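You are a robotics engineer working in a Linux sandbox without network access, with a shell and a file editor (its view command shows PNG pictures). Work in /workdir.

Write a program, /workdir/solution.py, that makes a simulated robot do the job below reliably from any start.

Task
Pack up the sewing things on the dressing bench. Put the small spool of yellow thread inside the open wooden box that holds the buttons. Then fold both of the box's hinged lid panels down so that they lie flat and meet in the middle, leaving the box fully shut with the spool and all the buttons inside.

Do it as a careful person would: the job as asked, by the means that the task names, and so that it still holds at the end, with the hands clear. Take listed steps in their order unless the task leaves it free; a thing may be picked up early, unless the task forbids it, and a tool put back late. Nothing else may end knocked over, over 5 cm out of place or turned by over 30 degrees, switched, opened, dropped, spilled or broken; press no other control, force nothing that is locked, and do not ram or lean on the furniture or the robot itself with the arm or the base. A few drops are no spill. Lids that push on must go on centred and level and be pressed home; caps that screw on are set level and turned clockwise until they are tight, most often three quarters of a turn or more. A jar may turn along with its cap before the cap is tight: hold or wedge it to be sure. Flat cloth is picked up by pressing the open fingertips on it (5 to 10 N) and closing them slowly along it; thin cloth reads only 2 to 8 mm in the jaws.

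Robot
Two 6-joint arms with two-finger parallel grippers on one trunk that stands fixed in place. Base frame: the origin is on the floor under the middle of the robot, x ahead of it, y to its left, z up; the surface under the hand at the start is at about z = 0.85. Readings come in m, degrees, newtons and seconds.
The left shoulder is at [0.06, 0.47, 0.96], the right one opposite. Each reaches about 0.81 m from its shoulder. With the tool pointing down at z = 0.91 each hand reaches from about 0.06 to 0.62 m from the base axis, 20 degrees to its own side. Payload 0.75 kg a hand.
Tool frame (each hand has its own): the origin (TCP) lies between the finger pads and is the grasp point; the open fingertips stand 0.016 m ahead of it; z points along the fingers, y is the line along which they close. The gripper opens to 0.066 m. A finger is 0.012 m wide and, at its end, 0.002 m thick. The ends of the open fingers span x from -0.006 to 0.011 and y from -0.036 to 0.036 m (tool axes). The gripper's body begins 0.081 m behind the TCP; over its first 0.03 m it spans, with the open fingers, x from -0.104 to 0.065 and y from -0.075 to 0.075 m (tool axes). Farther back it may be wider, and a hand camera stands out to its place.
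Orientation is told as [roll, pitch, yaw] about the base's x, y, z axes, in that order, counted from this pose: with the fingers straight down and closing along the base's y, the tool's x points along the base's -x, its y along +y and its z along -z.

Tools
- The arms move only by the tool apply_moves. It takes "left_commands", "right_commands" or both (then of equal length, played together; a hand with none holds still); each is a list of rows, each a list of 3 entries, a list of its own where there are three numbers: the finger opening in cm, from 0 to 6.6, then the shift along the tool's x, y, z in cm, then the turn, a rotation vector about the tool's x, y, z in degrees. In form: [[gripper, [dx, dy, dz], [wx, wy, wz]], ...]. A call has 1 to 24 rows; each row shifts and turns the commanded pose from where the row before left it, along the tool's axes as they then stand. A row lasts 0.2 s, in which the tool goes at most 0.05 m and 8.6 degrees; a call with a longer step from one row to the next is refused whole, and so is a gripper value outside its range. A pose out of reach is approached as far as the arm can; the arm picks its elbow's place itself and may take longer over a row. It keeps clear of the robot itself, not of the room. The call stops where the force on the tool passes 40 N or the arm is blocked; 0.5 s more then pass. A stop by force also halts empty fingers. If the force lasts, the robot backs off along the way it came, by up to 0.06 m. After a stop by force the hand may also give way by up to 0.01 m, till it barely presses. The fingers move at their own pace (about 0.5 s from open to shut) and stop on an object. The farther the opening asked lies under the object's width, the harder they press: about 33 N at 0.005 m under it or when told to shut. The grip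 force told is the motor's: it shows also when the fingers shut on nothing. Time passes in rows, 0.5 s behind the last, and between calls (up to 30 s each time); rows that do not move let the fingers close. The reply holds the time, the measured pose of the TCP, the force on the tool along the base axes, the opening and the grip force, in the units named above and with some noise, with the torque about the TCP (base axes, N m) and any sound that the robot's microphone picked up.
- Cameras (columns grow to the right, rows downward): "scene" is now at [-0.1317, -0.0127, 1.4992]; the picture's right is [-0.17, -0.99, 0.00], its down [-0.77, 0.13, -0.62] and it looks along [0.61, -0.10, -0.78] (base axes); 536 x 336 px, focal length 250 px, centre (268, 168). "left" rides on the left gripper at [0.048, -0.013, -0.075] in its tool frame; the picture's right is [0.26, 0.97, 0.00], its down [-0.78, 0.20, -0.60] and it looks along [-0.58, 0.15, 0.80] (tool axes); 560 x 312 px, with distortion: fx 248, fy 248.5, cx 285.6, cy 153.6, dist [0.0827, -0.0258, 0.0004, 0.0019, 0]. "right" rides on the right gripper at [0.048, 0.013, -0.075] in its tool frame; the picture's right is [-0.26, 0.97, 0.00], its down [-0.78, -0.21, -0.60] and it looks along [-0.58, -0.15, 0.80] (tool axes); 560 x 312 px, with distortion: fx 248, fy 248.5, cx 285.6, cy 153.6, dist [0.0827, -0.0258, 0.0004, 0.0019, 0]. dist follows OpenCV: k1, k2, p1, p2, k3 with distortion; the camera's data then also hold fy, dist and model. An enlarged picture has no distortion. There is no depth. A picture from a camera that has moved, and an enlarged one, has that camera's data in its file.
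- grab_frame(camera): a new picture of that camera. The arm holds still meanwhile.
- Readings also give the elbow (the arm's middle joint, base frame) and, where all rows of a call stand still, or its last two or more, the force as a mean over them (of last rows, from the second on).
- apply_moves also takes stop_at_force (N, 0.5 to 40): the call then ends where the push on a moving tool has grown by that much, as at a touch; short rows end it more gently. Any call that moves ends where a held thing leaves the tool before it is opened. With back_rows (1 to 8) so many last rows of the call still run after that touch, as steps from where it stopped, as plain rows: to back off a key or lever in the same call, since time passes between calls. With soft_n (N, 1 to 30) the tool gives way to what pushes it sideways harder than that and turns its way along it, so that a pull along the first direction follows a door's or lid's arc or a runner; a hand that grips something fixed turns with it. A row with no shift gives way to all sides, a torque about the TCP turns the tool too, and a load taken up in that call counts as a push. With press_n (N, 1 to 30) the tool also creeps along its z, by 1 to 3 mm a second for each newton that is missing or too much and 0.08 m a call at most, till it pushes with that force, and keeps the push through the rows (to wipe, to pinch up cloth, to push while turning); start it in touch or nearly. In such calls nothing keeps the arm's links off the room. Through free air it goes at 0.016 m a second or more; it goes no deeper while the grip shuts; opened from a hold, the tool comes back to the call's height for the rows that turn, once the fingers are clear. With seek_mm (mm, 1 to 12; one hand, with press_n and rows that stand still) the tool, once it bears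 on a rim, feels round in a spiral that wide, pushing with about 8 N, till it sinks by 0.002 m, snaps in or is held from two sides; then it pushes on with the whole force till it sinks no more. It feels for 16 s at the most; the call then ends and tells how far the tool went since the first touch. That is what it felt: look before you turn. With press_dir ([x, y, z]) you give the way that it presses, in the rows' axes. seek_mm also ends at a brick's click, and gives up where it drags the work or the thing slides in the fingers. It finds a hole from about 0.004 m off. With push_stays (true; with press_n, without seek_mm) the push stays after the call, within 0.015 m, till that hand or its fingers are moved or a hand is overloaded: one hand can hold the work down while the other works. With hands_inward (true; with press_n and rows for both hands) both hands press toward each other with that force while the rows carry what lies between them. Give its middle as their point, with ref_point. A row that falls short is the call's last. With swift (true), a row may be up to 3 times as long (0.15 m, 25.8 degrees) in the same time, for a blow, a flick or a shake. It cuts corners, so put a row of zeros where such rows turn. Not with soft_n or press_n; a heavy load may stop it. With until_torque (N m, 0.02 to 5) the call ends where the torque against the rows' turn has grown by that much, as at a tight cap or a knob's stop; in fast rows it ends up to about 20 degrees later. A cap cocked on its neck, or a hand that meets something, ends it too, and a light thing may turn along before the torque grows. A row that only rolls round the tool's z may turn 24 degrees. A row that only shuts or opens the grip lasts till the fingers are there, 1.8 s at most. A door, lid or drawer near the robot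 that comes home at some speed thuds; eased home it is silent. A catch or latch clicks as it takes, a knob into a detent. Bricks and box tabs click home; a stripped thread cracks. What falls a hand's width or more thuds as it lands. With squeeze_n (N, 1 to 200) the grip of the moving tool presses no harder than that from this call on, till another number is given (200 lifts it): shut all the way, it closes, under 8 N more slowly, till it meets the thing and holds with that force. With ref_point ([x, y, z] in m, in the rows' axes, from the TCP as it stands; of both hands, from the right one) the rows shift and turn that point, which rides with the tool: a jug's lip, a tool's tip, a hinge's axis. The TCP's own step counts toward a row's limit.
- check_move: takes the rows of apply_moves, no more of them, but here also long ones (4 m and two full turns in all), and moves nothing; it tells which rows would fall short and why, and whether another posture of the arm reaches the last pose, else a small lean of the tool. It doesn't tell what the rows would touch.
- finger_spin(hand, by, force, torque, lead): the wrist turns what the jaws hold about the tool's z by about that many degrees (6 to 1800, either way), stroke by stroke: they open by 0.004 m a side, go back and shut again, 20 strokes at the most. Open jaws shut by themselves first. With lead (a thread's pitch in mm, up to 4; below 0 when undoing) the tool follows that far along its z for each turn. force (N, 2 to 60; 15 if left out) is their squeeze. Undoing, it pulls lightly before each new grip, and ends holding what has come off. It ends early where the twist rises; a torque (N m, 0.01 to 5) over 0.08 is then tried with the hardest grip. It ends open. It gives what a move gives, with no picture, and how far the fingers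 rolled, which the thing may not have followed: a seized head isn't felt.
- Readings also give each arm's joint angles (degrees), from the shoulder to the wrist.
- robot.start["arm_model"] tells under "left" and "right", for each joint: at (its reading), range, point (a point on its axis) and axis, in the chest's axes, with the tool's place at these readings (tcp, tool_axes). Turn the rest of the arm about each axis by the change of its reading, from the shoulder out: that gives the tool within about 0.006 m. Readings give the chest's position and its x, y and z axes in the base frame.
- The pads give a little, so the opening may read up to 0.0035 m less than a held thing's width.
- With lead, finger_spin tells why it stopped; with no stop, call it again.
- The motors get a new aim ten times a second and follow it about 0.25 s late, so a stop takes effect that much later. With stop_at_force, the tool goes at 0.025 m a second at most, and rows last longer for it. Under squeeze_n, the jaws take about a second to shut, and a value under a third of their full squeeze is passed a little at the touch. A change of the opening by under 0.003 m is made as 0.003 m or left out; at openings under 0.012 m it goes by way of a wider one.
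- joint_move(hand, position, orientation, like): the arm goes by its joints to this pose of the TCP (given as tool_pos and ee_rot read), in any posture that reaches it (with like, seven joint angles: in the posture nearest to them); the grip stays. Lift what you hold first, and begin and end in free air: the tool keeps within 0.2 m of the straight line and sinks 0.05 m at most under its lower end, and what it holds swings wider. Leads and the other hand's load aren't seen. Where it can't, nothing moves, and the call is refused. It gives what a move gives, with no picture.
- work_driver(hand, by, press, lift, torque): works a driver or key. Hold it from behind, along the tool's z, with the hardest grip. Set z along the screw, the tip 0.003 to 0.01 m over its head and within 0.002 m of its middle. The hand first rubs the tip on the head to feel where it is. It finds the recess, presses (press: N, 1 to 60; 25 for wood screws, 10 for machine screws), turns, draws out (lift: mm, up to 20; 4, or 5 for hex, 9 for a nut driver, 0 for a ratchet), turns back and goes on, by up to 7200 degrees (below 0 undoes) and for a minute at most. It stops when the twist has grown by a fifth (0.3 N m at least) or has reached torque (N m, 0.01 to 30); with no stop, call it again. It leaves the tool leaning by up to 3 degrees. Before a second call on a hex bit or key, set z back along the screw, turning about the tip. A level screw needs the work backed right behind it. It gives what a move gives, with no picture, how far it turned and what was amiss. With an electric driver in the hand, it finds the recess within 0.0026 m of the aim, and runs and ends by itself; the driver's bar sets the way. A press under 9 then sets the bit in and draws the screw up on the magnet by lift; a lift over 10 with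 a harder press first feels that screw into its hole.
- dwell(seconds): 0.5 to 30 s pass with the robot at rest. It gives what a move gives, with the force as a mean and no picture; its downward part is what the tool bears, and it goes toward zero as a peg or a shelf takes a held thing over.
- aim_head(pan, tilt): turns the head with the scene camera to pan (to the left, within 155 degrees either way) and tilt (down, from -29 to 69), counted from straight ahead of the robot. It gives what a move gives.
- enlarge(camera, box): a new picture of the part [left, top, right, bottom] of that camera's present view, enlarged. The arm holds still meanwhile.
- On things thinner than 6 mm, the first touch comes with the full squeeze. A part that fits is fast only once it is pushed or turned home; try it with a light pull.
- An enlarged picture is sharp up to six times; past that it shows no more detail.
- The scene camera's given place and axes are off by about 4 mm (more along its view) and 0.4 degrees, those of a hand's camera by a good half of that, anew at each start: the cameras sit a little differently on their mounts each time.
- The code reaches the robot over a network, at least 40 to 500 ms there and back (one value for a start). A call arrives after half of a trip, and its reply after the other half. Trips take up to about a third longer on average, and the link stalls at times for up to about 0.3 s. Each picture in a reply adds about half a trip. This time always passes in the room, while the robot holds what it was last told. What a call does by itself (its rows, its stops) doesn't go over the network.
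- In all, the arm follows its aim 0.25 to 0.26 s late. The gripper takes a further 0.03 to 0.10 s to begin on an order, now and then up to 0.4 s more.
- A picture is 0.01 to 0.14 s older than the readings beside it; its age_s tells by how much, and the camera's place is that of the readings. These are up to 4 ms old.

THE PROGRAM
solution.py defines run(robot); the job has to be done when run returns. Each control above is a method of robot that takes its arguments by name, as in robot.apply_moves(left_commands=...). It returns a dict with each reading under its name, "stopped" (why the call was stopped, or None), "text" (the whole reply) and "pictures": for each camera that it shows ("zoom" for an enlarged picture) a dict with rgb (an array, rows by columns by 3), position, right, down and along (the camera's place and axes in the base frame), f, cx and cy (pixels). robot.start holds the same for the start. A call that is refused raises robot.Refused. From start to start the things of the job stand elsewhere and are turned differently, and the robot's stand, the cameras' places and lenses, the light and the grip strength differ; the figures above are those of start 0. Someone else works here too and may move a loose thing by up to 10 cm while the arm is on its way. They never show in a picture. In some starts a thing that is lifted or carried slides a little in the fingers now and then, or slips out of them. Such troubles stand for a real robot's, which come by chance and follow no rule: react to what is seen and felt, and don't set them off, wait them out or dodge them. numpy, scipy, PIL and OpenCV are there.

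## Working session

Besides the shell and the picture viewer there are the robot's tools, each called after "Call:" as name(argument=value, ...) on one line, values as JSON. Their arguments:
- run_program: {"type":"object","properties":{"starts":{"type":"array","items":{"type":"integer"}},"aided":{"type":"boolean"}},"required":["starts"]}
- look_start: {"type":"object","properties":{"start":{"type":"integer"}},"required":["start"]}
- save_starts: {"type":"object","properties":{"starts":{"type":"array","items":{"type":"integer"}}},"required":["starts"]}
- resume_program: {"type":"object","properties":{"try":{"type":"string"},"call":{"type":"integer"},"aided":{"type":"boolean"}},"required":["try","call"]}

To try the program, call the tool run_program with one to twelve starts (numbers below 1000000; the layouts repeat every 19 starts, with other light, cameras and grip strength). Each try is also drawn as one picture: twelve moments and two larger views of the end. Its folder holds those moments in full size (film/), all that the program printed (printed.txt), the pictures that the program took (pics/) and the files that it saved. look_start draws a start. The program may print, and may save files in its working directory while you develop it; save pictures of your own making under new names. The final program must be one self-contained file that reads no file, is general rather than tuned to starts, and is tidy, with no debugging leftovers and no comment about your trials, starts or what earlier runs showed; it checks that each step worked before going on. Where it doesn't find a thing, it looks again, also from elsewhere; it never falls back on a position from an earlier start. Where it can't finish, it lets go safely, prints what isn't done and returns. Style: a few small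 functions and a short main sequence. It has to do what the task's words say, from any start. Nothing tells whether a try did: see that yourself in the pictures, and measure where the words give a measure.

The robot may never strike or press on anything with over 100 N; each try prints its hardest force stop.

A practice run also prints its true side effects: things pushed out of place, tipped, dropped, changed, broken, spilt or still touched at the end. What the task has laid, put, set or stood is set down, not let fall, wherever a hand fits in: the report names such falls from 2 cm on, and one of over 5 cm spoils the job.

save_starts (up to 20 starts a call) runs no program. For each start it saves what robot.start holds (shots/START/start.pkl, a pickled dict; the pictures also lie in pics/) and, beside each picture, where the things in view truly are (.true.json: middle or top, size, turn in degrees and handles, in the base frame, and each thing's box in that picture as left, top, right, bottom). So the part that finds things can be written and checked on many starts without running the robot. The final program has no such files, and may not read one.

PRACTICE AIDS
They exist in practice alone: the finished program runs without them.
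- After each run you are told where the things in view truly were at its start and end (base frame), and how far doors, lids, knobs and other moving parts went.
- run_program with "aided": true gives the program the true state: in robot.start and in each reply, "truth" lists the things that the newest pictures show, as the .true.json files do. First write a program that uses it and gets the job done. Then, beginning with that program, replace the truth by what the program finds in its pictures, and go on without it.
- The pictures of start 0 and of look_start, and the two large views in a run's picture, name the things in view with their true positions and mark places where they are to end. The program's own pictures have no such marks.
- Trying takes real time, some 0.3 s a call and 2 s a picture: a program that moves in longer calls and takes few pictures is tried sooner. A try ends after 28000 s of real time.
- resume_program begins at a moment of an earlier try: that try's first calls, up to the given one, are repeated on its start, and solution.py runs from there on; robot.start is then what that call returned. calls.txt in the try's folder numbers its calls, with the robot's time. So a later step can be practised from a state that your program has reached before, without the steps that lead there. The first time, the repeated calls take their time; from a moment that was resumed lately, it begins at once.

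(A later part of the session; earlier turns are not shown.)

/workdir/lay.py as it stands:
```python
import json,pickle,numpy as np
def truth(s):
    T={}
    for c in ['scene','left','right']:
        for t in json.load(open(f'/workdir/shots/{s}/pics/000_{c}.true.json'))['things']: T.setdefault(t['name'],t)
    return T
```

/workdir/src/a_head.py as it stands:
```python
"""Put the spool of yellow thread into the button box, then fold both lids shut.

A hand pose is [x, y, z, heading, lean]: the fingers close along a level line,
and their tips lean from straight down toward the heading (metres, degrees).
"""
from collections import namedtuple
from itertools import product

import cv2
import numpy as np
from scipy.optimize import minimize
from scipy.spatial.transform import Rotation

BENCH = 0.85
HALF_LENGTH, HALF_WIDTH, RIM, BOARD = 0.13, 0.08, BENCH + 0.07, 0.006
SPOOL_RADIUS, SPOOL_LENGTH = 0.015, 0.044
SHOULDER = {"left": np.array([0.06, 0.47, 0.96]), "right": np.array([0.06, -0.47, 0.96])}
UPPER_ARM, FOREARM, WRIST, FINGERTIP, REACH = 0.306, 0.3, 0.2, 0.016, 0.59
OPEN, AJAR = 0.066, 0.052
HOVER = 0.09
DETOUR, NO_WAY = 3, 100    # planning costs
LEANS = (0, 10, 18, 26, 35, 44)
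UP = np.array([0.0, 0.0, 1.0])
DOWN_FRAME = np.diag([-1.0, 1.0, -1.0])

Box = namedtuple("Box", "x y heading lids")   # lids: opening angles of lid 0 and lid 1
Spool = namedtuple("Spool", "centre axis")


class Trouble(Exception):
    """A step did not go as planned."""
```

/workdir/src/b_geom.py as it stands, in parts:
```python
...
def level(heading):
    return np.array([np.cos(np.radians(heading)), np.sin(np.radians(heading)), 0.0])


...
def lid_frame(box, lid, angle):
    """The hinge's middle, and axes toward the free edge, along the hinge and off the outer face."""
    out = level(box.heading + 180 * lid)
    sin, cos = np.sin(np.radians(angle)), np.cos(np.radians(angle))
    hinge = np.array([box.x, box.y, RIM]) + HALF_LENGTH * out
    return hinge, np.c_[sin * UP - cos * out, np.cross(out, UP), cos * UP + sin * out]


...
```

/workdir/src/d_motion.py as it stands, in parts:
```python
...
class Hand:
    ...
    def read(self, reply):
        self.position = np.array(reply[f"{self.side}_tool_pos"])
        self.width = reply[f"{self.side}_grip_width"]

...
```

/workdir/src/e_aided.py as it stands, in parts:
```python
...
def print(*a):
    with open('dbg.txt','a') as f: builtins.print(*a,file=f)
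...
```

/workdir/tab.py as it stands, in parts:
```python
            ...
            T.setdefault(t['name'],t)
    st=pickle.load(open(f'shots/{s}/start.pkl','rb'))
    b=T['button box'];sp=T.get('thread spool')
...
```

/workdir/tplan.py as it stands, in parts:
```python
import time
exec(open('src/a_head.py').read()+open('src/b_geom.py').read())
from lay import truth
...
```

Call:
run_program(starts=[6,3], aided=true)

```text
start 6: the program ran to its end; ended at 146 s after 99 calls; force stops 0; side effects: none; picture: runs/007_start6/film.png
truly, at the start (base frame, m): thread spool middle [0.342, -0.251, 0.872], turned -26.0 degrees; button box middle [0.385, -0.081, 0.885], turned 93.0 degrees; button box left lid middle [0.392, -0.225, 0.984], turned to 100.0 degrees (shut 0.0, open 100.0); button box right lid middle [0.378, 0.063, 0.984], turned to 100.0 degrees (shut 0.0, open 100.0); coat button middle [0.369, -0.172, 0.858], turned -87.0 degrees; coat button middle [0.357, -0.136, 0.858], turned -87.0 degrees; coat button middle [0.366, -0.1, 0.858], turned -87.0 degrees; coat button middle [0.419, -0.17, 0.858], turned -87.0 degrees; coat button middle [0.407, -0.134, 0.858], turned -87.0 degrees; coat button middle [0.354, -0.064, 0.858], turned -87.0 degrees; coat button middle [0.416, -0.098, 0.858], turned -87.0 degrees; coat button middle [0.404, -0.062, 0.858], turned -87.0 degrees; coat button middle [0.363, -0.028, 0.858], turned -87.0 degrees; coat button middle [0.413, -0.026, 0.858], turned -87.0 degrees; coat button middle [0.351, 0.008, 0.858], turned -87.0 degrees; coat button middle [0.401, 0.01, 0.858], turned -87.0 degrees
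truly, at the end (base frame, m): thread spool middle [0.386, -0.079, 0.878], turned -129.0 degrees; button box middle [0.385, -0.081, 0.885], turned 93.0 degrees; button box left lid middle [0.388, -0.146, 0.924], turned to -0.0 degrees (shut 0.0, open 100.0); button box right lid middle [0.382, -0.016, 0.924], turned to -0.0 degrees (shut 0.0, open 100.0); gel brush middle [0.545, -0.498, 0.855], turned -90.0 degrees; small heated roller middle [0.575, 0.45, 0.88], turned 180.0 degrees; make-up mirror glass middle [0.595, -0.7, 1.035], turned to 0.0 degrees (shut 0.0, open 40.0); cleaning tablet middle [0.54, 0.359, 0.853], turned -180.0 degrees; small heated roller middle [0.595, 0.395, 0.88], turned 180.0 degrees; press-on nail stand middle [0.57, -0.365, 0.858], turned -90.0 degrees; straightener jaw middle [0.545, 0.723, 0.895], turned to 11.0 degrees (shut 0.0, open 11.0); rose wax pot middle [0.626, 0.55, 0.902], turned -90.0 degrees
truly, parts that move: button box left lid turns from 0 (shut) to 100 (open) degrees: 100 at the start, -0 to 100 on the way, -0 at the end; button box right lid turns from 0 (shut) to 100 (open) degrees: 100 at the start, -0 to 100 on the way, -0 at the end; make-up mirror glass turns from 0 (shut) to 40 (open) degrees: 0 at the start, 0 to 0 on the way, 0 at the end; teeth drawer slides from 0 (shut) to 380 (open) mm: 0 at the start, 0 to 0 on the way, 0 at the end; straightener jaw turns from 0 (shut) to 11 (open) degrees: 11 at the start, 11 to 11 on the way, 11 at the end; make-up drawer slides from 0 (shut) to 380 (open) mm: 0 at the start, 0 to 0 on the way, 0 at the end

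start 3: the program ran to its end; ended at 240 s after 159 calls; force stops 0; side effects: spool on the floor; picture: runs/007_start3/film.png
truly, at the start (base frame, m): thread spool middle [0.409, -0.287, 0.872], turned 140.0 degrees; button box middle [0.411, 0.175, 0.885], turned 162.0 degrees; button box left lid middle [0.549, 0.13, 0.984], turned to 100.0 degrees (shut 0.0, open 100.0); button box right lid middle [0.274, 0.22, 0.984], turned to 100.0 degrees (shut 0.0, open 100.0); coat button middle [0.316, 0.174, 0.858], turned -18.0 degrees; coat button middle [0.332, 0.222, 0.858], turned -18.0 degrees; coat button middle [0.354, 0.173, 0.858], turned -18.0 degrees; coat button middle [0.369, 0.22, 0.858], turned -18.0 degrees; coat button middle [0.385, 0.152, 0.858], turned -18.0 degrees; coat button middle [0.4, 0.199, 0.858], turned -18.0 degrees; coat button middle [0.422, 0.15, 0.858], turned -18.0 degrees; coat button middle [0.437, 0.198, 0.858], turned -18.0 degrees; coat button middle [0.453, 0.13, 0.858], turned -18.0 degrees; coat button middle [0.469, 0.177, 0.858], turned -18.0 degrees; coat button middle [0.49, 0.128, 0.858], turned -18.0 degrees; coat button middle [0.506, 0.176, 0.858], turned -18.0 degrees
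truly, at the end (base frame, m): button box middle [0.411, 0.175, 0.885], turned 162.0 degrees; button box left lid middle [0.473, 0.155, 0.924], turned to -0.0 degrees (shut 0.0, open 100.0); button box right lid middle [0.349, 0.195, 0.924], turned to -0.0 degrees (shut 0.0, open 100.0); make-up mirror glass middle [0.645, -0.55, 1.035], turned to 0.0 degrees (shut 0.0, open 40.0); make-up mirror button middle [0.609, -0.544, 0.869], slid to -0.0 (shut 0.0, open 0.003)
truly, parts that move: button box left lid turns from 0 (shut) to 100 (open) degrees: 100 at the start, -0 to 100 on the way, -0 at the end; button box right lid turns from 0 (shut) to 100 (open) degrees: 100 at the start, -0 to 100 on the way, -0 at the end; make-up mirror glass turns from 0 (shut) to 40 (open) degrees: 0 at the start, 0 to 0 on the way, 0 at the end; make-up mirror button slides from 0 (shut) to 3 (open) mm: -0 at the start, -0 to -0 on the way, -0 at the end; teeth drawer slides from 0 (shut) to 380 (open) mm: 0 at the start, 0 to 0 on the way, 0 at the end; ultrasonic cleaner lid turns from 0 (shut) to 95 (open) degrees: -0 at the start, -0 to -0 on the way, -0 at the end; make-up drawer slides from 0 (shut) to 380 (open) mm: 0 at the start, 0 to 0 on the way, 0 at the end
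```

```bash
cd /workdir/runs; grep -v SPOOL 007_start3/dbg.txt | cut -c1-200 | head -40; echo; grep -E '^(set|lid|plan|TROU)' 007_start6/dbg.txt 007_start3/dbg.txt | cut -c1-200; grep -B8 'lid down' 007_start6/dbg.txt | head -10;grep -B12 'set down' 007_start6/dbg.txt | tail -13
```

```text
  2.5 l [0.28 0.47 1.15 0.   0.  ] lag [ 4.  2. -2.] w 0.066 F [11.0, -1.1, 6.5] 
  6.1 r [ 0.28 -0.47  1.15  0.    0.  ] lag [ 4.  1. -3.] w 0.066 F [10.1, 1.6, 5.5] 
plan right [ 0.409      -0.287       0.88       27.67050792  0.        ] [ 0.29       -0.          0.88       63.92464442  0.        ] False
  11.6 r [ 0.28 -0.47  1.15  0.    0.  ] lag [ 2. -1. -3.] w 0.052 F [9.5, 0.2, 7.3] 
  14.9 r [ 0.409 -0.287  0.97  27.671  0.   ] lag [-1.  1.  6.] w 0.052 F [2.0, -0.2, 5.4] 
  17.0 r [ 0.41  -0.288  0.914 27.671  0.   ] lag [-1.  2.  8.] w 0.052 F [1.5, 0.4, 5.3] 
  18.0 r [ 0.41  -0.289  0.912 27.671  0.   ] lag [-2.  2.  7.] w 0.052 F [1.0, 2.1, 6.2] 
TROUBLE moved
  19.7 r [ 0.41  -0.289  0.912 27.671  0.   ] lag [-2.  2.  6.] w 0.052 F [0.7, 0.5, 6.2] 
  21.1 r [ 0.41  -0.289  0.982 27.671  0.   ] lag [ -3.   1. -12.] w 0.052 F [0.9, 0.5, -8.7] 
  24.2 r [ 0.28 -0.47  1.15  0.    0.  ] lag [ 2. -1. -5.] w 0.052 F [1.5, 1.6, -7.2] 
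plan right [ 0.367      -0.2         0.88       41.33094409  0.        ] [ 0.29       -0.          0.88       63.92464442  0.        ] False
  28.0 r [ 0.28 -0.47  1.15  0.    0.  ] lag [ 1. -2. -3.] w 0.052 F [3.2, 1.3, -4.5] 
  31.7 r [ 0.367 -0.2    0.97  41.331  0.   ] lag [-0. -2.  7.] w 0.052 F [1.3, 0.3, 6.0] 
  34.0 r [ 0.367 -0.198  0.913 41.331  0.   ] lag [1. 1. 7.] w 0.052 F [1.5, 0.0, 6.1] 
  34.9 r [ 0.366 -0.201  0.913 41.331  0.   ] lag [0. 2. 3.] w 0.052 F [5.4, 3.6, 3.6] 
  35.9 r [ 0.367 -0.202  0.917 41.331  0.   ] lag [-2.  2. -2.] w 0.052 F [-1.6, -0.1, -4.2] 
  36.9 r [ 0.368 -0.202  0.922 41.331  0.   ] lag [-3.  0. -4.] w 0.052 F [-5.6, -2.4, -6.5] 
  38.8 r [ 0.37  -0.2    0.884 41.331  0.   ] lag [1. 3. 8.] w 0.052 F [1.1, 1.4, 5.9] 
  40.0 r [ 0.366 -0.203  0.872 41.331  0.   ] lag [1. 3. 7.] w 0.052 F [1.8, 1.1, 6.5] 
  42.1 r [ 0.366 -0.203  0.872 41.331  0.   ] lag [1. 3. 7.] w 0.0288 F [1.0, 1.1, 8.8] 
  44.6 r [ 0.367 -0.2    0.97  41.331  0.   ] lag [-0. -0. -9.] w 0.0288 F [2.1, -0.6, -9.4] 
  47.9 r [ 0.29  -0.     0.97  63.925  0.   ] lag [ 1. -1.  4.] w 0.0288 F [-9.8, -21.3, -6.6] 
  50.1 r [ 0.289  0.001  0.916 63.925  0.   ] lag [ 1.  1. 10.] w 0.0288 F [2.1, 1.4, 6.1] 
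  51.0 r [ 0.289 -0.001  0.91  63.925  0.   ] lag [-1.  1.  5.] w 0.0288 F [2.5, 5.4, 4.2] 
  52.0 r [ 0.291 -0.001  0.915 63.925  0.   ] lag [-1. -0. -1.] w 0.0288 F [-5.6, -10.8, -4.2] 
  53.0 r [ 0.291  0.     0.921 63.925  0.   ] lag [-1. -0.  1.] w 0.0288 F [-8.9, -17.2, -5.2] 
  54.5 r [ 0.291  0.     0.893 63.925  0.   ] lag [1. 2. 9.] w 0.0288 F [1.1, 2.8, 6.6] 
  55.5 r [ 0.291  0.     0.89  63.925  0.   ] lag [1. 2. 9.] w 0.0288 F [1.1, 2.8, 5.7] 
  56.5 r [ 0.291  0.     0.887 63.925  0.   ] lag [ 1.  2. 10.] w 0.0288 F [2.3, 2.4, 5.0] 
  57.5 r [ 0.291  0.     0.884 63.925  0.   ] lag [1. 2. 9.] w 0.0288 F [1.3, 3.5, 6.1] 
  58.4 r [ 0.291  0.     0.881 63.925  0.   ] lag [1. 2. 9.] w 0.0288 F [1.6, 2.8, 6.1] 
  59.5 r [ 0.291  0.     0.878 63.925  0.   ] lag [1. 2. 9.] w 0.0288 F [1.0, 2.3, 5.0] 
  60.5 r [ 0.291  0.     0.875 63.925  0.   ] lag [1. 2. 9.] w 0.0288 F [1.4, 2.5, 5.5] 
  61.4 r [ 0.291  0.     0.872 63.925  0.   ] lag [1. 2. 8.] w 0.0288 F [-1.2, 0.6, 5.1] 
  62.4 r [ 0.291  0.     0.869 63.925  0.   ] lag [ 2.  2. 11.] w 0.0288 F [1.8, 4.7, 10.9] 
  63.4 r [ 0.291  0.     0.866 63.925  0.   ] lag [ 1.  3. 13.] w 0.0286 F [4.0, 8.6, 15.9] 
  64.4 r [ 0.291  0.     0.863 63.925  0.   ] lag [ 1.  3. 15.] w 0.0286 F [2.8, 7.1, 16.7] 
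  65.4 r [ 0.291  0.     0.86  63.925  0.   ] lag [ 2.  3. 18.] w 0.0286 F [0.5, 2.8, 16.4] 
set down at [ 0.0027  0.0035 -0.0021]

007_start6/dbg.txt:plan right [ 0.342      -0.251       0.88       97.83276127 44.        ] [  0.37        -0.4          0.88       -17.27564431  44.        ] False
007_start6/dbg.txt:set down at [ 0.0024 -0.0009  0.0046]
007_start6/dbg.txt:plan right [ 0.368      -0.405       0.88       11.91678097  0.        ] [ 0.385      -0.081       0.886      20.12206752  0.        ] True
007_start6/dbg.txt:set down at [0.0026 0.0009 0.0004]
007_start6/dbg.txt:lid right 1 0.3812251684389224
007_start6/dbg.txt:lid down at 0.0006000000000000449
007_start6/dbg.txt:lid left 0 0.7586230613771291
007_start6/dbg.txt:lid down at 0.002575268379584217
007_start3/dbg.txt:plan right [ 0.409      -0.287       0.88       27.67050792  0.        ] [ 0.29       -0.          0.88       63.92464442  0.        ] False
007_start3/dbg.txt:TROUBLE moved
007_start3/dbg.txt:plan right [ 0.367      -0.2         0.88       41.33094409  0.        ] [ 0.29       -0.          0.88       63.92464442  0.        ] False
007_start3/dbg.txt:set down at [ 0.0027  0.0035 -0.0021]
007_start3/dbg.txt:plan left [  0.26   -0.04    0.872 -47.      0.   ] [  0.411        0.175        0.878      -85.04556877   0.        ] True
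007_start3/dbg.txt:TROUBLE missed
007_start3/dbg.txt:plan left [  0.26   -0.04    0.872 -47.      0.   ] [  0.411        0.175        0.878      -85.04556877   0.        ] True
007_start3/dbg.txt:TROUBLE missed
007_start3/dbg.txt:plan left [  0.26   -0.04    0.872 -47.      0.   ] [  0.411        0.175        0.878      -85.04556877   0.        ] True
007_start3/dbg.txt:TROUBLE missed
007_start3/dbg.txt:plan left [  0.26   -0.04    0.872 -47.      0.   ] [  0.411        0.175        0.878      -85.04556877   0.        ] True
007_start3/dbg.txt:TROUBLE missed
007_start3/dbg.txt:lid left 1 7.816008227070524
007_start3/dbg.txt:lid down at 0.0008000000000000229
007_start3/dbg.txt:lid left 0 0.5198065774896306
007_start3/dbg.txt:lid down at 0.0009000000000000119
  105.8 r [ 0.342 -0.112  0.95  51.803  0.   ] lag [2. 1. 8.] w 0.0 F [2.9, 2.5, 7.8] 
  106.7 r [ 0.342 -0.112  0.947 51.803  0.   ] lag [2. 1. 8.] w 0.0 F [2.7, 3.3, 7.7] 
  107.7 r [ 0.342 -0.112  0.944 51.803  0.   ] lag [2. 1. 8.] w 0.0 F [3.0, 2.6, 6.5] 
  108.6 r [ 0.342 -0.112  0.941 51.803  0.   ] lag [1. 0. 8.] w 0.0 F [3.2, 3.8, 7.0] 
  109.6 r [ 0.342 -0.112  0.938 51.803  0.   ] lag [1. 1. 8.] w 0.0 F [2.9, 1.7, 8.3] 
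  110.5 r [ 0.342 -0.112  0.935 51.803  0.   ] lag [1. 0. 8.] w 0.0 F [4.6, 4.8, 7.6] ['heard: thud']
  111.5 r [ 0.342 -0.112  0.932 51.803  0.   ] lag [ 1.  0. 10.] w 0.0 F [7.5, 8.2, 17.0] 
  112.4 r [ 0.342 -0.112  0.929 51.803  0.   ] lag [ 1.  0. 13.] w 0.0 F [3.0, 3.9, 18.9] 
lid down at 0.0006000000000000449
--
  58.9 r [ 0.367 -0.405  0.873 11.917  0.   ] lag [2. 1. 7.] w 0.028 F [-1.7, -1.7, 6.6] 
  61.4 r [ 0.368 -0.405  0.97  11.917  0.   ] lag [-3.  1. -9.] w 0.028 F [0.1, 0.9, -11.1] 
  67.3 r [ 0.383 -0.117  1.12  19.21  12.444] lag [-1. -4.  3.] w 0.0277 F [-10.7, -13.6, -8.3] 
  70.0 r [ 0.385 -0.081  0.976 20.122  0.   ] lag [-1.  0.  8.] w 0.0277 F [-2.9, -2.1, 2.7] 
  72.1 r [ 0.386 -0.081  0.918 20.122  0.   ] lag [0. 1. 9.] w 0.0277 F [2.7, 4.6, 6.2] 
  73.7 r [ 0.386 -0.081  0.89  20.122  0.   ] lag [2. 3. 8.] w 0.0277 F [2.2, 4.2, 6.4] 
  74.6 r [ 0.386 -0.081  0.887 20.122  0.   ] lag [2. 2. 8.] w 0.0277 F [3.3, 4.7, 6.2] 
  75.6 r [ 0.386 -0.081  0.884 20.122  0.   ] lag [2. 2. 8.] w 0.0277 F [3.6, 4.9, 6.6] 
  76.5 r [ 0.386 -0.081  0.881 20.122  0.   ] lag [2. 1. 8.] w 0.0277 F [3.2, 5.2, 6.2] 
  77.5 r [ 0.386 -0.081  0.878 20.122  0.   ] lag [1. 1. 9.] w 0.0277 F [4.0, 4.5, 8.3] 
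  78.4 r [ 0.386 -0.081  0.875 20.122  0.   ] lag [ 1.  1. 12.] w 0.0277 F [7.4, 8.9, 15.9] 
  79.4 r [ 0.386 -0.081  0.872 20.122  0.   ] lag [ 2.  1. 15.] w 0.0277 F [1.5, 3.9, 16.4] 
set down at [0.0026 0.0009 0.0004]
```

View /workdir/runs/007_start3/film.png

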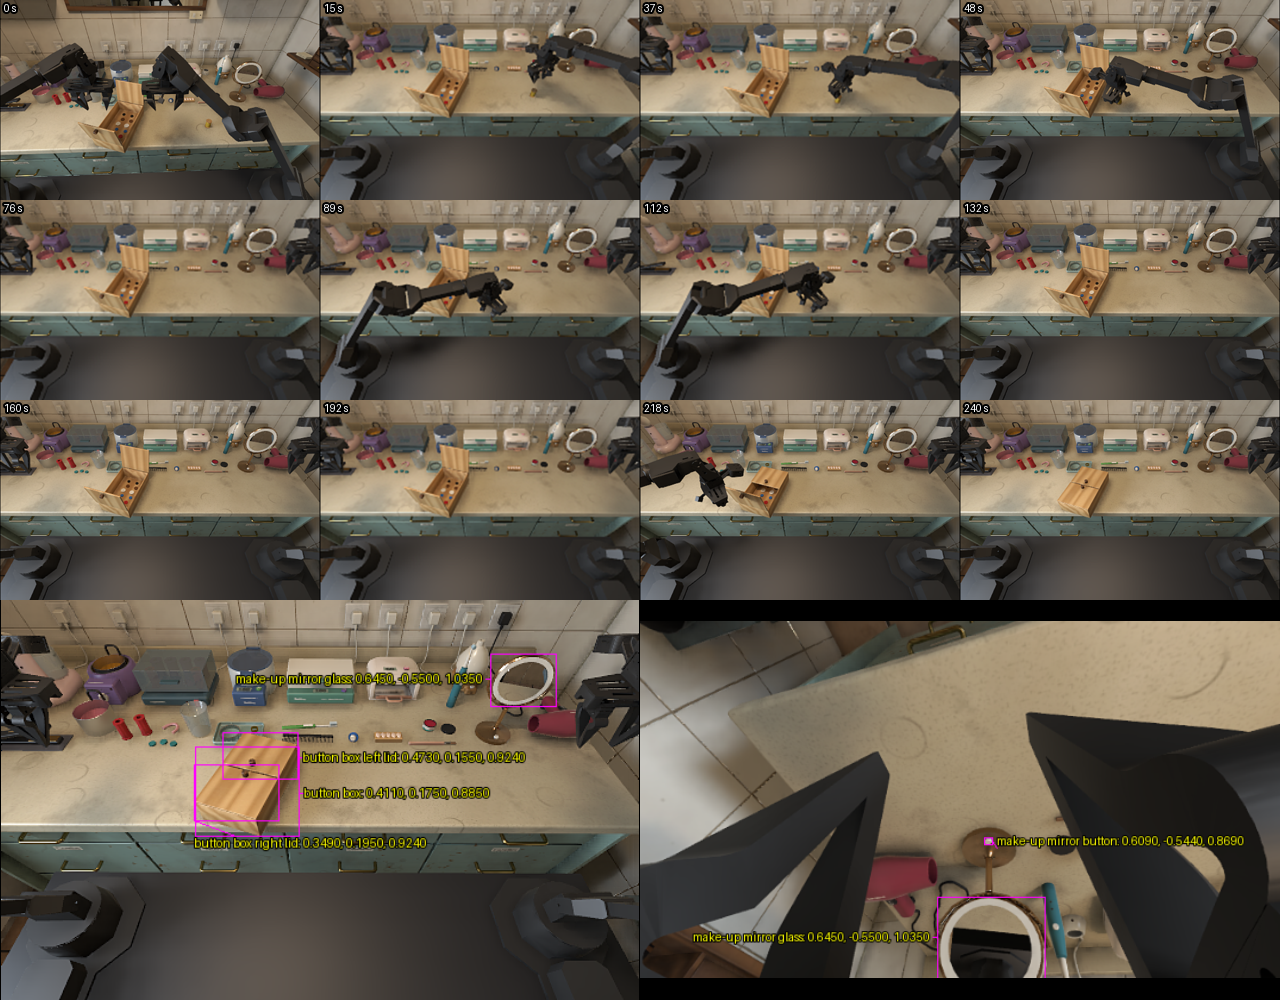

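```bash
cd /workdir/runs; grep -A14 'set down' 007_start3/dbg.txt | cut -c1-200 | head -15; grep -A6 'set down' 007_start6/dbg.txt | cut -c1-200; cd ..; python3 - <<'E'
import pickle,numpy as np,cv2
ims=[]
for r in ('007_start6','007_start3'):
    L=pickle.load(open(f'runs/{r}/log.pkl','rb'))
    ims+=[p['rgb'] for c,p,t in L if c in('left','right')][:8 if r[-1]=='6' else 7]
ims=ims[:15]
cv2.imwrite('pics/h.png',np.vstack([np.hstack(ims[i:i+3]) for i in range(0,15,3)])[:,:,::-1])
E
```

```text
set down at [ 0.0027  0.0035 -0.0021]
  66.3 r [ 0.291  0.     0.863 63.925  0.   ] lag [ 2.  4. 14.] w 0.0286 F [-3.6, -5.4, 11.1] 
  67.9 r [ 0.291  0.     0.863 63.925  0.   ] lag [2. 2. 8.] w 0.0516 F [1.2, 3.0, 5.4] 
  70.5 r [ 0.29  -0.     0.97  63.925  0.   ] lag [  2.  -0. -16.] w 0.0516 F [0.8, 0.4, -7.0] ['heard: thud, thud']
SPOOL {'name': 'thread spool', 'centre': [0.26, -0.04, 0.022], 'size': [0.03, 0.029, 0.044], 'yaw': -47.0, 'tilt': 179, 'foot_top_z': [0.0, 0.044]}
  75.7 r [ 0.28 -0.47  1.15  0.    0.  ] lag [ 1. -0. -6.] w 0.0516 F [1.6, 1.2, -7.8] 
SPOOL {'name': 'thread spool', 'centre': [0.26, -0.04, 0.022], 'size': [0.03, 0.029, 0.044], 'yaw': -47.0, 'tilt': 180, 'foot_top_z': [0.0, 0.044]}
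SPOOL {'name': 'thread spool', 'centre': [0.26, -0.04, 0.022], 'size': [0.03, 0.029, 0.044], 'yaw': -47.0, 'tilt': 180, 'foot_top_z': [0.0, 0.044]}
plan left [  0.26   -0.04    0.872 -47.      0.   ] [  0.411        0.175        0.878      -85.04556877   0.        ] True
  78.7 l [0.28 0.47 1.15 0.   0.  ] lag [-1.  4. -0.] w 0.052 F [-2.9, -0.4, -5.9] 
  84.1 l [  0.26   -0.04    0.962 -47.      0.   ] lag [-0.  3.  1.] w 0.052 F [-11.5, 27.9, -8.2] 
SPOOL {'name': 'thread spool', 'centre': [0.26, -0.04, 0.022], 'size': [0.03, 0.029, 0.044], 'yaw': -47.0, 'tilt': 180, 'foot_top_z': [0.0, 0.044]}
  86.3 l [  0.26   -0.043   0.911 -47.      0.   ] lag [ 2. -1.  5.] w 0.052 F [2.0, -4.6, 6.7] 
  87.3 l [  0.258  -0.039   0.907 -47.      0.   ] lag [ 2. -1. -5.] w 0.052 F [6.0, -16.0, 4.0] 
  88.5 l [  0.258  -0.039   0.917 -47.      0.   ] lag [  1.   2. -13.] w 0.052 F [-3.9, 12.7, -6.4] 
set down at [ 0.0024 -0.0009  0.0046]
  35.1 r [  0.369  -0.403   0.878 -17.276  44.   ] lag [4. 2. 6.] w 0.0286 F [-3.3, 1.8, 3.8] 
  37.4 r [  0.369  -0.403   0.878 -17.276  44.   ] lag [3. 2. 5.] w 0.0524 F [-1.4, -4.0, -1.4] 
  39.8 r [  0.31   -0.381   0.945 -17.276  44.   ] lag [-2. -4. -4.] w 0.0524 F [4.0, -1.2, -11.9] 
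SPOOL {'name': 'thread spool', 'centre': [0.368, -0.405, 0.872], 'size': [0.03, 0.029, 0.044], 'yaw': -139.0, 'tilt': 0, 'foot_top_z': [0.85, 0.894]}
  43.4 r [ 0.28 -0.47  1.15  0.    0.  ] lag [-3.  0. -3.] w 0.0524 F [-8.0, 1.0, -12.0] 
SPOOL {'name': 'thread spool', 'centre': [0.368, -0.405, 0.872], 'size': [0.03, 0.029, 0.044], 'yaw': -139.0, 'tilt': 0, 'foot_top_z': [0.85, 0.894]}
--
set down at [0.0026 0.0009 0.0004]
  80.3 r [ 0.386 -0.081  0.875 20.122  0.   ] lag [ 2.  1. 12.] w 0.0277 F [-4.0, -3.3, 9.7] 
  82.7 r [ 0.386 -0.081  0.875 20.122  0.   ] lag [ 2.  1. 12.] w 0.0518 F [-4.3, -5.0, -1.9] 
  85.3 r [ 0.385 -0.081  0.976 20.122  0.   ] lag [  0.  -1. -20.] w 0.0518 F [-2.5, -1.8, -9.4] 
SPOOL {'name': 'thread spool', 'centre': [0.386, -0.079, 0.878], 'size': [0.03, 0.029, 0.044], 'yaw': -129.0, 'tilt': 0, 'foot_top_z': [0.856, 0.9]}
  90.5 r [ 0.28 -0.47  1.15  0.    0.  ] lag [-3.  0.  1.] w 0.0518 F [-9.0, 0.5, -12.3] 
SPOOL {'name': 'thread spool', 'centre': [0.386, -0.079, 0.878], 'size': [0.03, 0.029, 0.044], 'yaw': -129.0, 'tilt': 0, 'foot_top_z': [0.856, 0.9]}
```

View /workdir/pics/h.png

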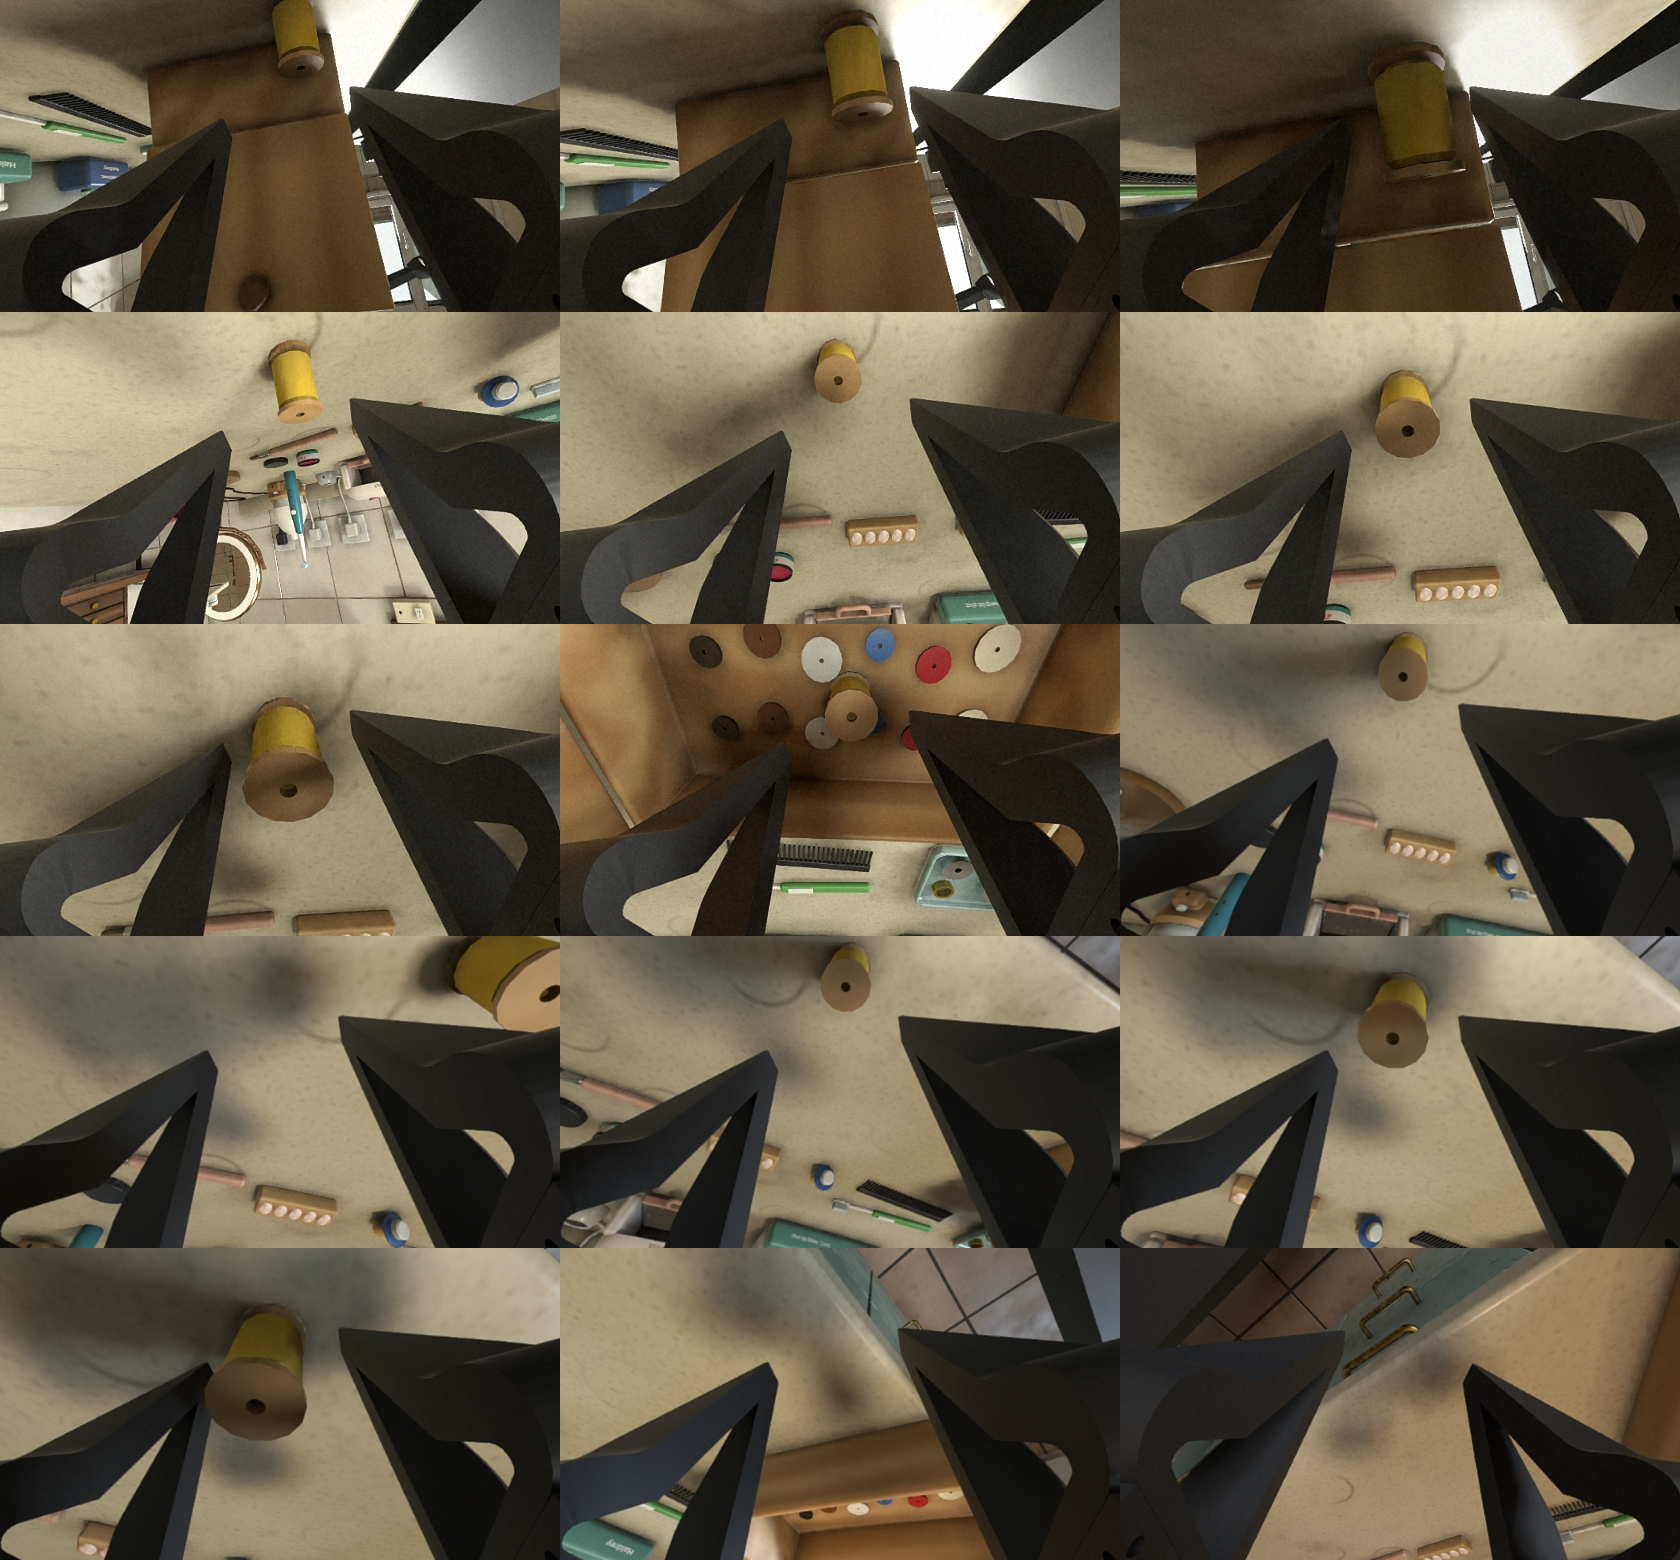

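Call:
save_starts(starts=[19,20,21,22,23,24,25,26,27,28,29,30,31,32,33,34,35,36,37,38])

```text
shots/19: start.pkl, pics/000_scene.true.json, pics/000_right.true.json, pics/000_left.true.json
shots/20: start.pkl, pics/000_scene.true.json, pics/000_right.true.json, pics/000_left.true.json
shots/21: start.pkl, pics/000_scene.true.json, pics/000_right.true.json, pics/000_left.true.json
shots/22: start.pkl, pics/000_scene.true.json, pics/000_right.true.json, pics/000_left.true.json
shots/23: start.pkl, pics/000_scene.true.json, pics/000_right.true.json, pics/000_left.true.json
shots/24: start.pkl, pics/000_scene.true.json, pics/000_right.true.json, pics/000_left.true.json
shots/25: start.pkl, pics/000_scene.true.json, pics/000_right.true.json, pics/000_left.true.json
shots/26: start.pkl, pics/000_scene.true.json, pics/000_right.true.json, pics/000_left.true.json
shots/27: start.pkl, pics/000_scene.true.json, pics/000_right.true.json, pics/000_left.true.json
shots/28: start.pkl, pics/000_scene.true.json, pics/000_right.true.json, pics/000_left.true.json
shots/29: start.pkl, pics/000_scene.true.json, pics/000_right.true.json, pics/000_left.true.json
shots/30: start.pkl, pics/000_scene.true.json, pics/000_right.true.json, pics/000_left.true.json
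shots/31: start.pkl, pics/000_scene.true.json, pics/000_right.true.json, pics/000_left.true.json
shots/32: start.pkl, pics/000_scene.true.json, pics/000_right.true.json, pics/000_left.true.json
shots/33: start.pkl, pics/000_scene.true.json, pics/000_right.true.json, pics/000_left.true.json
shots/34: start.pkl, pics/000_scene.true.json, pics/000_right.true.json, pics/000_left.true.json
shots/35: start.pkl, pics/000_scene.true.json, pics/000_right.true.json, pics/000_left.true.json
shots/36: start.pkl, pics/000_scene.true.json, pics/000_right.true.json, pics/000_left.true.json
shots/37: start.pkl, pics/000_scene.true.json, pics/000_right.true.json, pics/000_left.true.json
shots/38: start.pkl, pics/000_scene.true.json, pics/000_right.true.json, pics/000_left.true.json
```

Call:
save_starts(starts=[39,40,41,42,43,44,45,46,47,48,49,50,51,52,53,54,55,56])

```text
shots/39: start.pkl, pics/000_scene.true.json, pics/000_right.true.json, pics/000_left.true.json
shots/40: start.pkl, pics/000_scene.true.json, pics/000_right.true.json, pics/000_left.true.json
shots/41: start.pkl, pics/000_scene.true.json, pics/000_right.true.json, pics/000_left.true.json
shots/42: start.pkl, pics/000_scene.true.json, pics/000_right.true.json, pics/000_left.true.json
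shots/43: start.pkl, pics/000_scene.true.json, pics/000_right.true.json, pics/000_left.true.json
shots/44: start.pkl, pics/000_scene.true.json, pics/000_right.true.json, pics/000_left.true.json
shots/45: start.pkl, pics/000_scene.true.json, pics/000_right.true.json, pics/000_left.true.json
shots/46: start.pkl, pics/000_scene.true.json, pics/000_right.true.json, pics/000_left.true.json
shots/47: start.pkl, pics/000_scene.true.json, pics/000_right.true.json, pics/000_left.true.json
shots/48: start.pkl, pics/000_scene.true.json, pics/000_right.true.json, pics/000_left.true.json
shots/49: start.pkl, pics/000_scene.true.json, pics/000_right.true.json, pics/000_left.true.json
shots/50: start.pkl, pics/000_scene.true.json, pics/000_right.true.json, pics/000_left.true.json
shots/51: start.pkl, pics/000_scene.true.json, pics/000_right.true.json, pics/000_left.true.json
shots/52: start.pkl, pics/000_scene.true.json, pics/000_right.true.json, pics/000_left.true.json
shots/53: start.pkl, pics/000_scene.true.json, pics/000_right.true.json, pics/000_left.true.json
shots/54: start.pkl, pics/000_scene.true.json, pics/000_right.true.json, pics/000_left.true.json
shots/55: start.pkl, pics/000_scene.true.json, pics/000_right.true.json, pics/000_left.true.json
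shots/56: start.pkl, pics/000_scene.true.json, pics/000_right.true.json, pics/000_left.true.json
```

```bash
cd /workdir; cat > tcol.py <<'E'
exec(open('src/a_head.py').read()+open('src/b_geom.py').read())
import pickle
from lay import truth
np.set_printoptions(precision=2,suppress=True,linewidth=200)
def proj(c,P):
    d=(P-c['position'])@np.c_[c['right'],c['down'],c['along']];return d[...,:2]/d[...,2:]*c['f']+[c['cx'],c['cy']]
def samp(c,P):
    q=np.floor(proj(c,P)).astype(int);k=(q[:,0]>=0)&(q[:,0]<536)&(q[:,1]>=0)&(q[:,1]<336);return c['rgb'][q[k,1],q[k,0]].astype(float)
ch=lambda p:np.stack([np.log((p[...,0]+4)/(p[...,1]+4)),np.log((p[...,2]+4)/(p[...,1]+4))],-1)
pl=np.full((600,900,3),255,np.uint8)
def dot(c,col):
    for x in np.atleast_2d(c): cv2.circle(pl,(int(300+x[0]*600),int(100-x[1]*300)),1,col,-1)
for s in range(57):
    c=pickle.load(open(f'shots/{s}/start.pkl','rb'))['pictures']['scene'];T=truth(s)
    b=T['button box'];box=Box(*b['centre'][:2],b['yaw'],(100,100))
    g=np.array([[x,y,BENCH] for x in np.arange(0.3,0.46,0.02) for y in np.arange(-0.6,0.6,0.02)])
    t=samp(c,g);tm=np.median(t,0)
    w=[]
    for l in (0,1):
        h,F=lid_frame(box,l,100);w.append(samp(c,np.array([h+F@[a,v,0] for a in(0.02,0.05,0.08) for v in(-0.05,-0.02,0.03,0.05)])))
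    w.append(samp(c,np.array([[box.x,box.y,0.9]+a*level(box.heading)+0.07*v*level(box.heading+90) for a in np.arange(-.1,.11,.02) for v in(-1,1)])))
    w=np.vstack(w);w=w[w.max(1)>45]
    sp=np.array(T['thread spool']['centre']) if 'thread spool' in T else None
    dot(ch(t)-ch(tm),(150,150,150));dot(ch(w)-ch(tm),(0,0,255))
    if sp is not None:
        d=c['position']-sp;d[2]=0;d/=np.linalg.norm(d);y=samp(c,np.array([sp+0.013*d+[0,0,z] for z in(-0.008,-0.004,0)]));dot(ch(y)-ch(tm),(0,160,0))
        f=samp(c,np.array([sp+0.008*d+[0,0,0.022]]));dot(ch(f)-ch(tm),(255,0,0))
    if s%4==0: print(s,tm,ch(tm),'wood',np.median(ch(w)-ch(tm),0),'thread',np.median(ch(y)-ch(tm),0),np.median(y,0))
for a in np.arange(-.4,1,.2): cv2.line(pl,(int(300+a*600),0),(int(300+a*600),600),(220,220,220));cv2.putText(pl,f'{a:.1f}',(int(300+a*600),590),0,.4,(0,0,0))
for a in np.arange(-1.6,.3,.2): cv2.line(pl,(0,int(100-a*300)),(900,int(100-a*300)),(220,220,220));cv2.putText(pl,f'{a:.1f}',(0,int(100-a*300)),0,.4,(0,0,0))
cv2.imwrite('pics/col.png',pl)
E
python3 tcol.py
```

```text
0 [142.  126.5  94. ] [ 0.11 -0.29] wood [ 0.19 -0.24] thread [ 0.16 -0.85] [81. 61. 15.]
4 [177. 145. 111.] [ 0.19 -0.26] wood [ 0.14 -0.21] thread [ 0.08 -0.9 ] [88. 66. 18.]
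8 [171. 151. 114.] [ 0.12 -0.27] wood [ 0.18 -0.27] thread [ 0.17 -0.92] [125.  92.  25.]
12 [145.5 112.   76.5] [ 0.25 -0.37] wood [ 0.09 -0.19] thread [-0.   -0.71] [131. 101.  32.]
16 [194. 166. 127.] [ 0.15 -0.26] wood [ 0.19 -0.31] thread [ 0.15 -0.85] [147. 108.  37.]
20 [158.  137.  105.5] [ 0.14 -0.25] wood [ 0.17 -0.26] thread [ 0.01 -0.04] [151. 130.  96.]
24 [179. 154. 116.] [ 0.15 -0.28] wood [ 0.14 -0.22] thread [ 0.11 -0.56] [151. 116.  41.]
28 [146.  129.   98.5] [ 0.12 -0.26] wood [ 0.15 -0.2 ] thread [ 0.09 -0.68] [97. 78. 28.]
32 [162. 136. 105.] [ 0.17 -0.25] wood [ 0.13 -0.17] thread [ 0.08 -0.42] [106.  80.  39.]
36 [181. 144. 100.] [ 0.22 -0.35] wood [ 0.2  -0.27] thread [ 0.14 -0.66] [122.  84.  28.]
40 [134. 112.  88.] [ 0.17 -0.23] wood [ 0.16 -0.24] thread [ 0.02 -0.73] [189. 155.  57.]
44 [151. 126.  96.] [ 0.18 -0.26] wood [ 0.17 -0.24] thread [ 0.12 -0.77] [71. 52. 16.]
48 [183.  149.5 112.5] [ 0.2  -0.28] wood [ 0.14 -0.25] thread [ 0.09 -0.68] [124.  92.  33.]
52 [170. 152. 120.] [ 0.11 -0.23] wood [ 0.23 -0.31] thread [ 0.16 -0.76] [127.  96.  33.]
56 [189.5 171.5 136. ] [ 0.1  -0.23] wood [ 0.16 -0.27] thread [ 0.02 -0.59] [121. 107.  45.]
```

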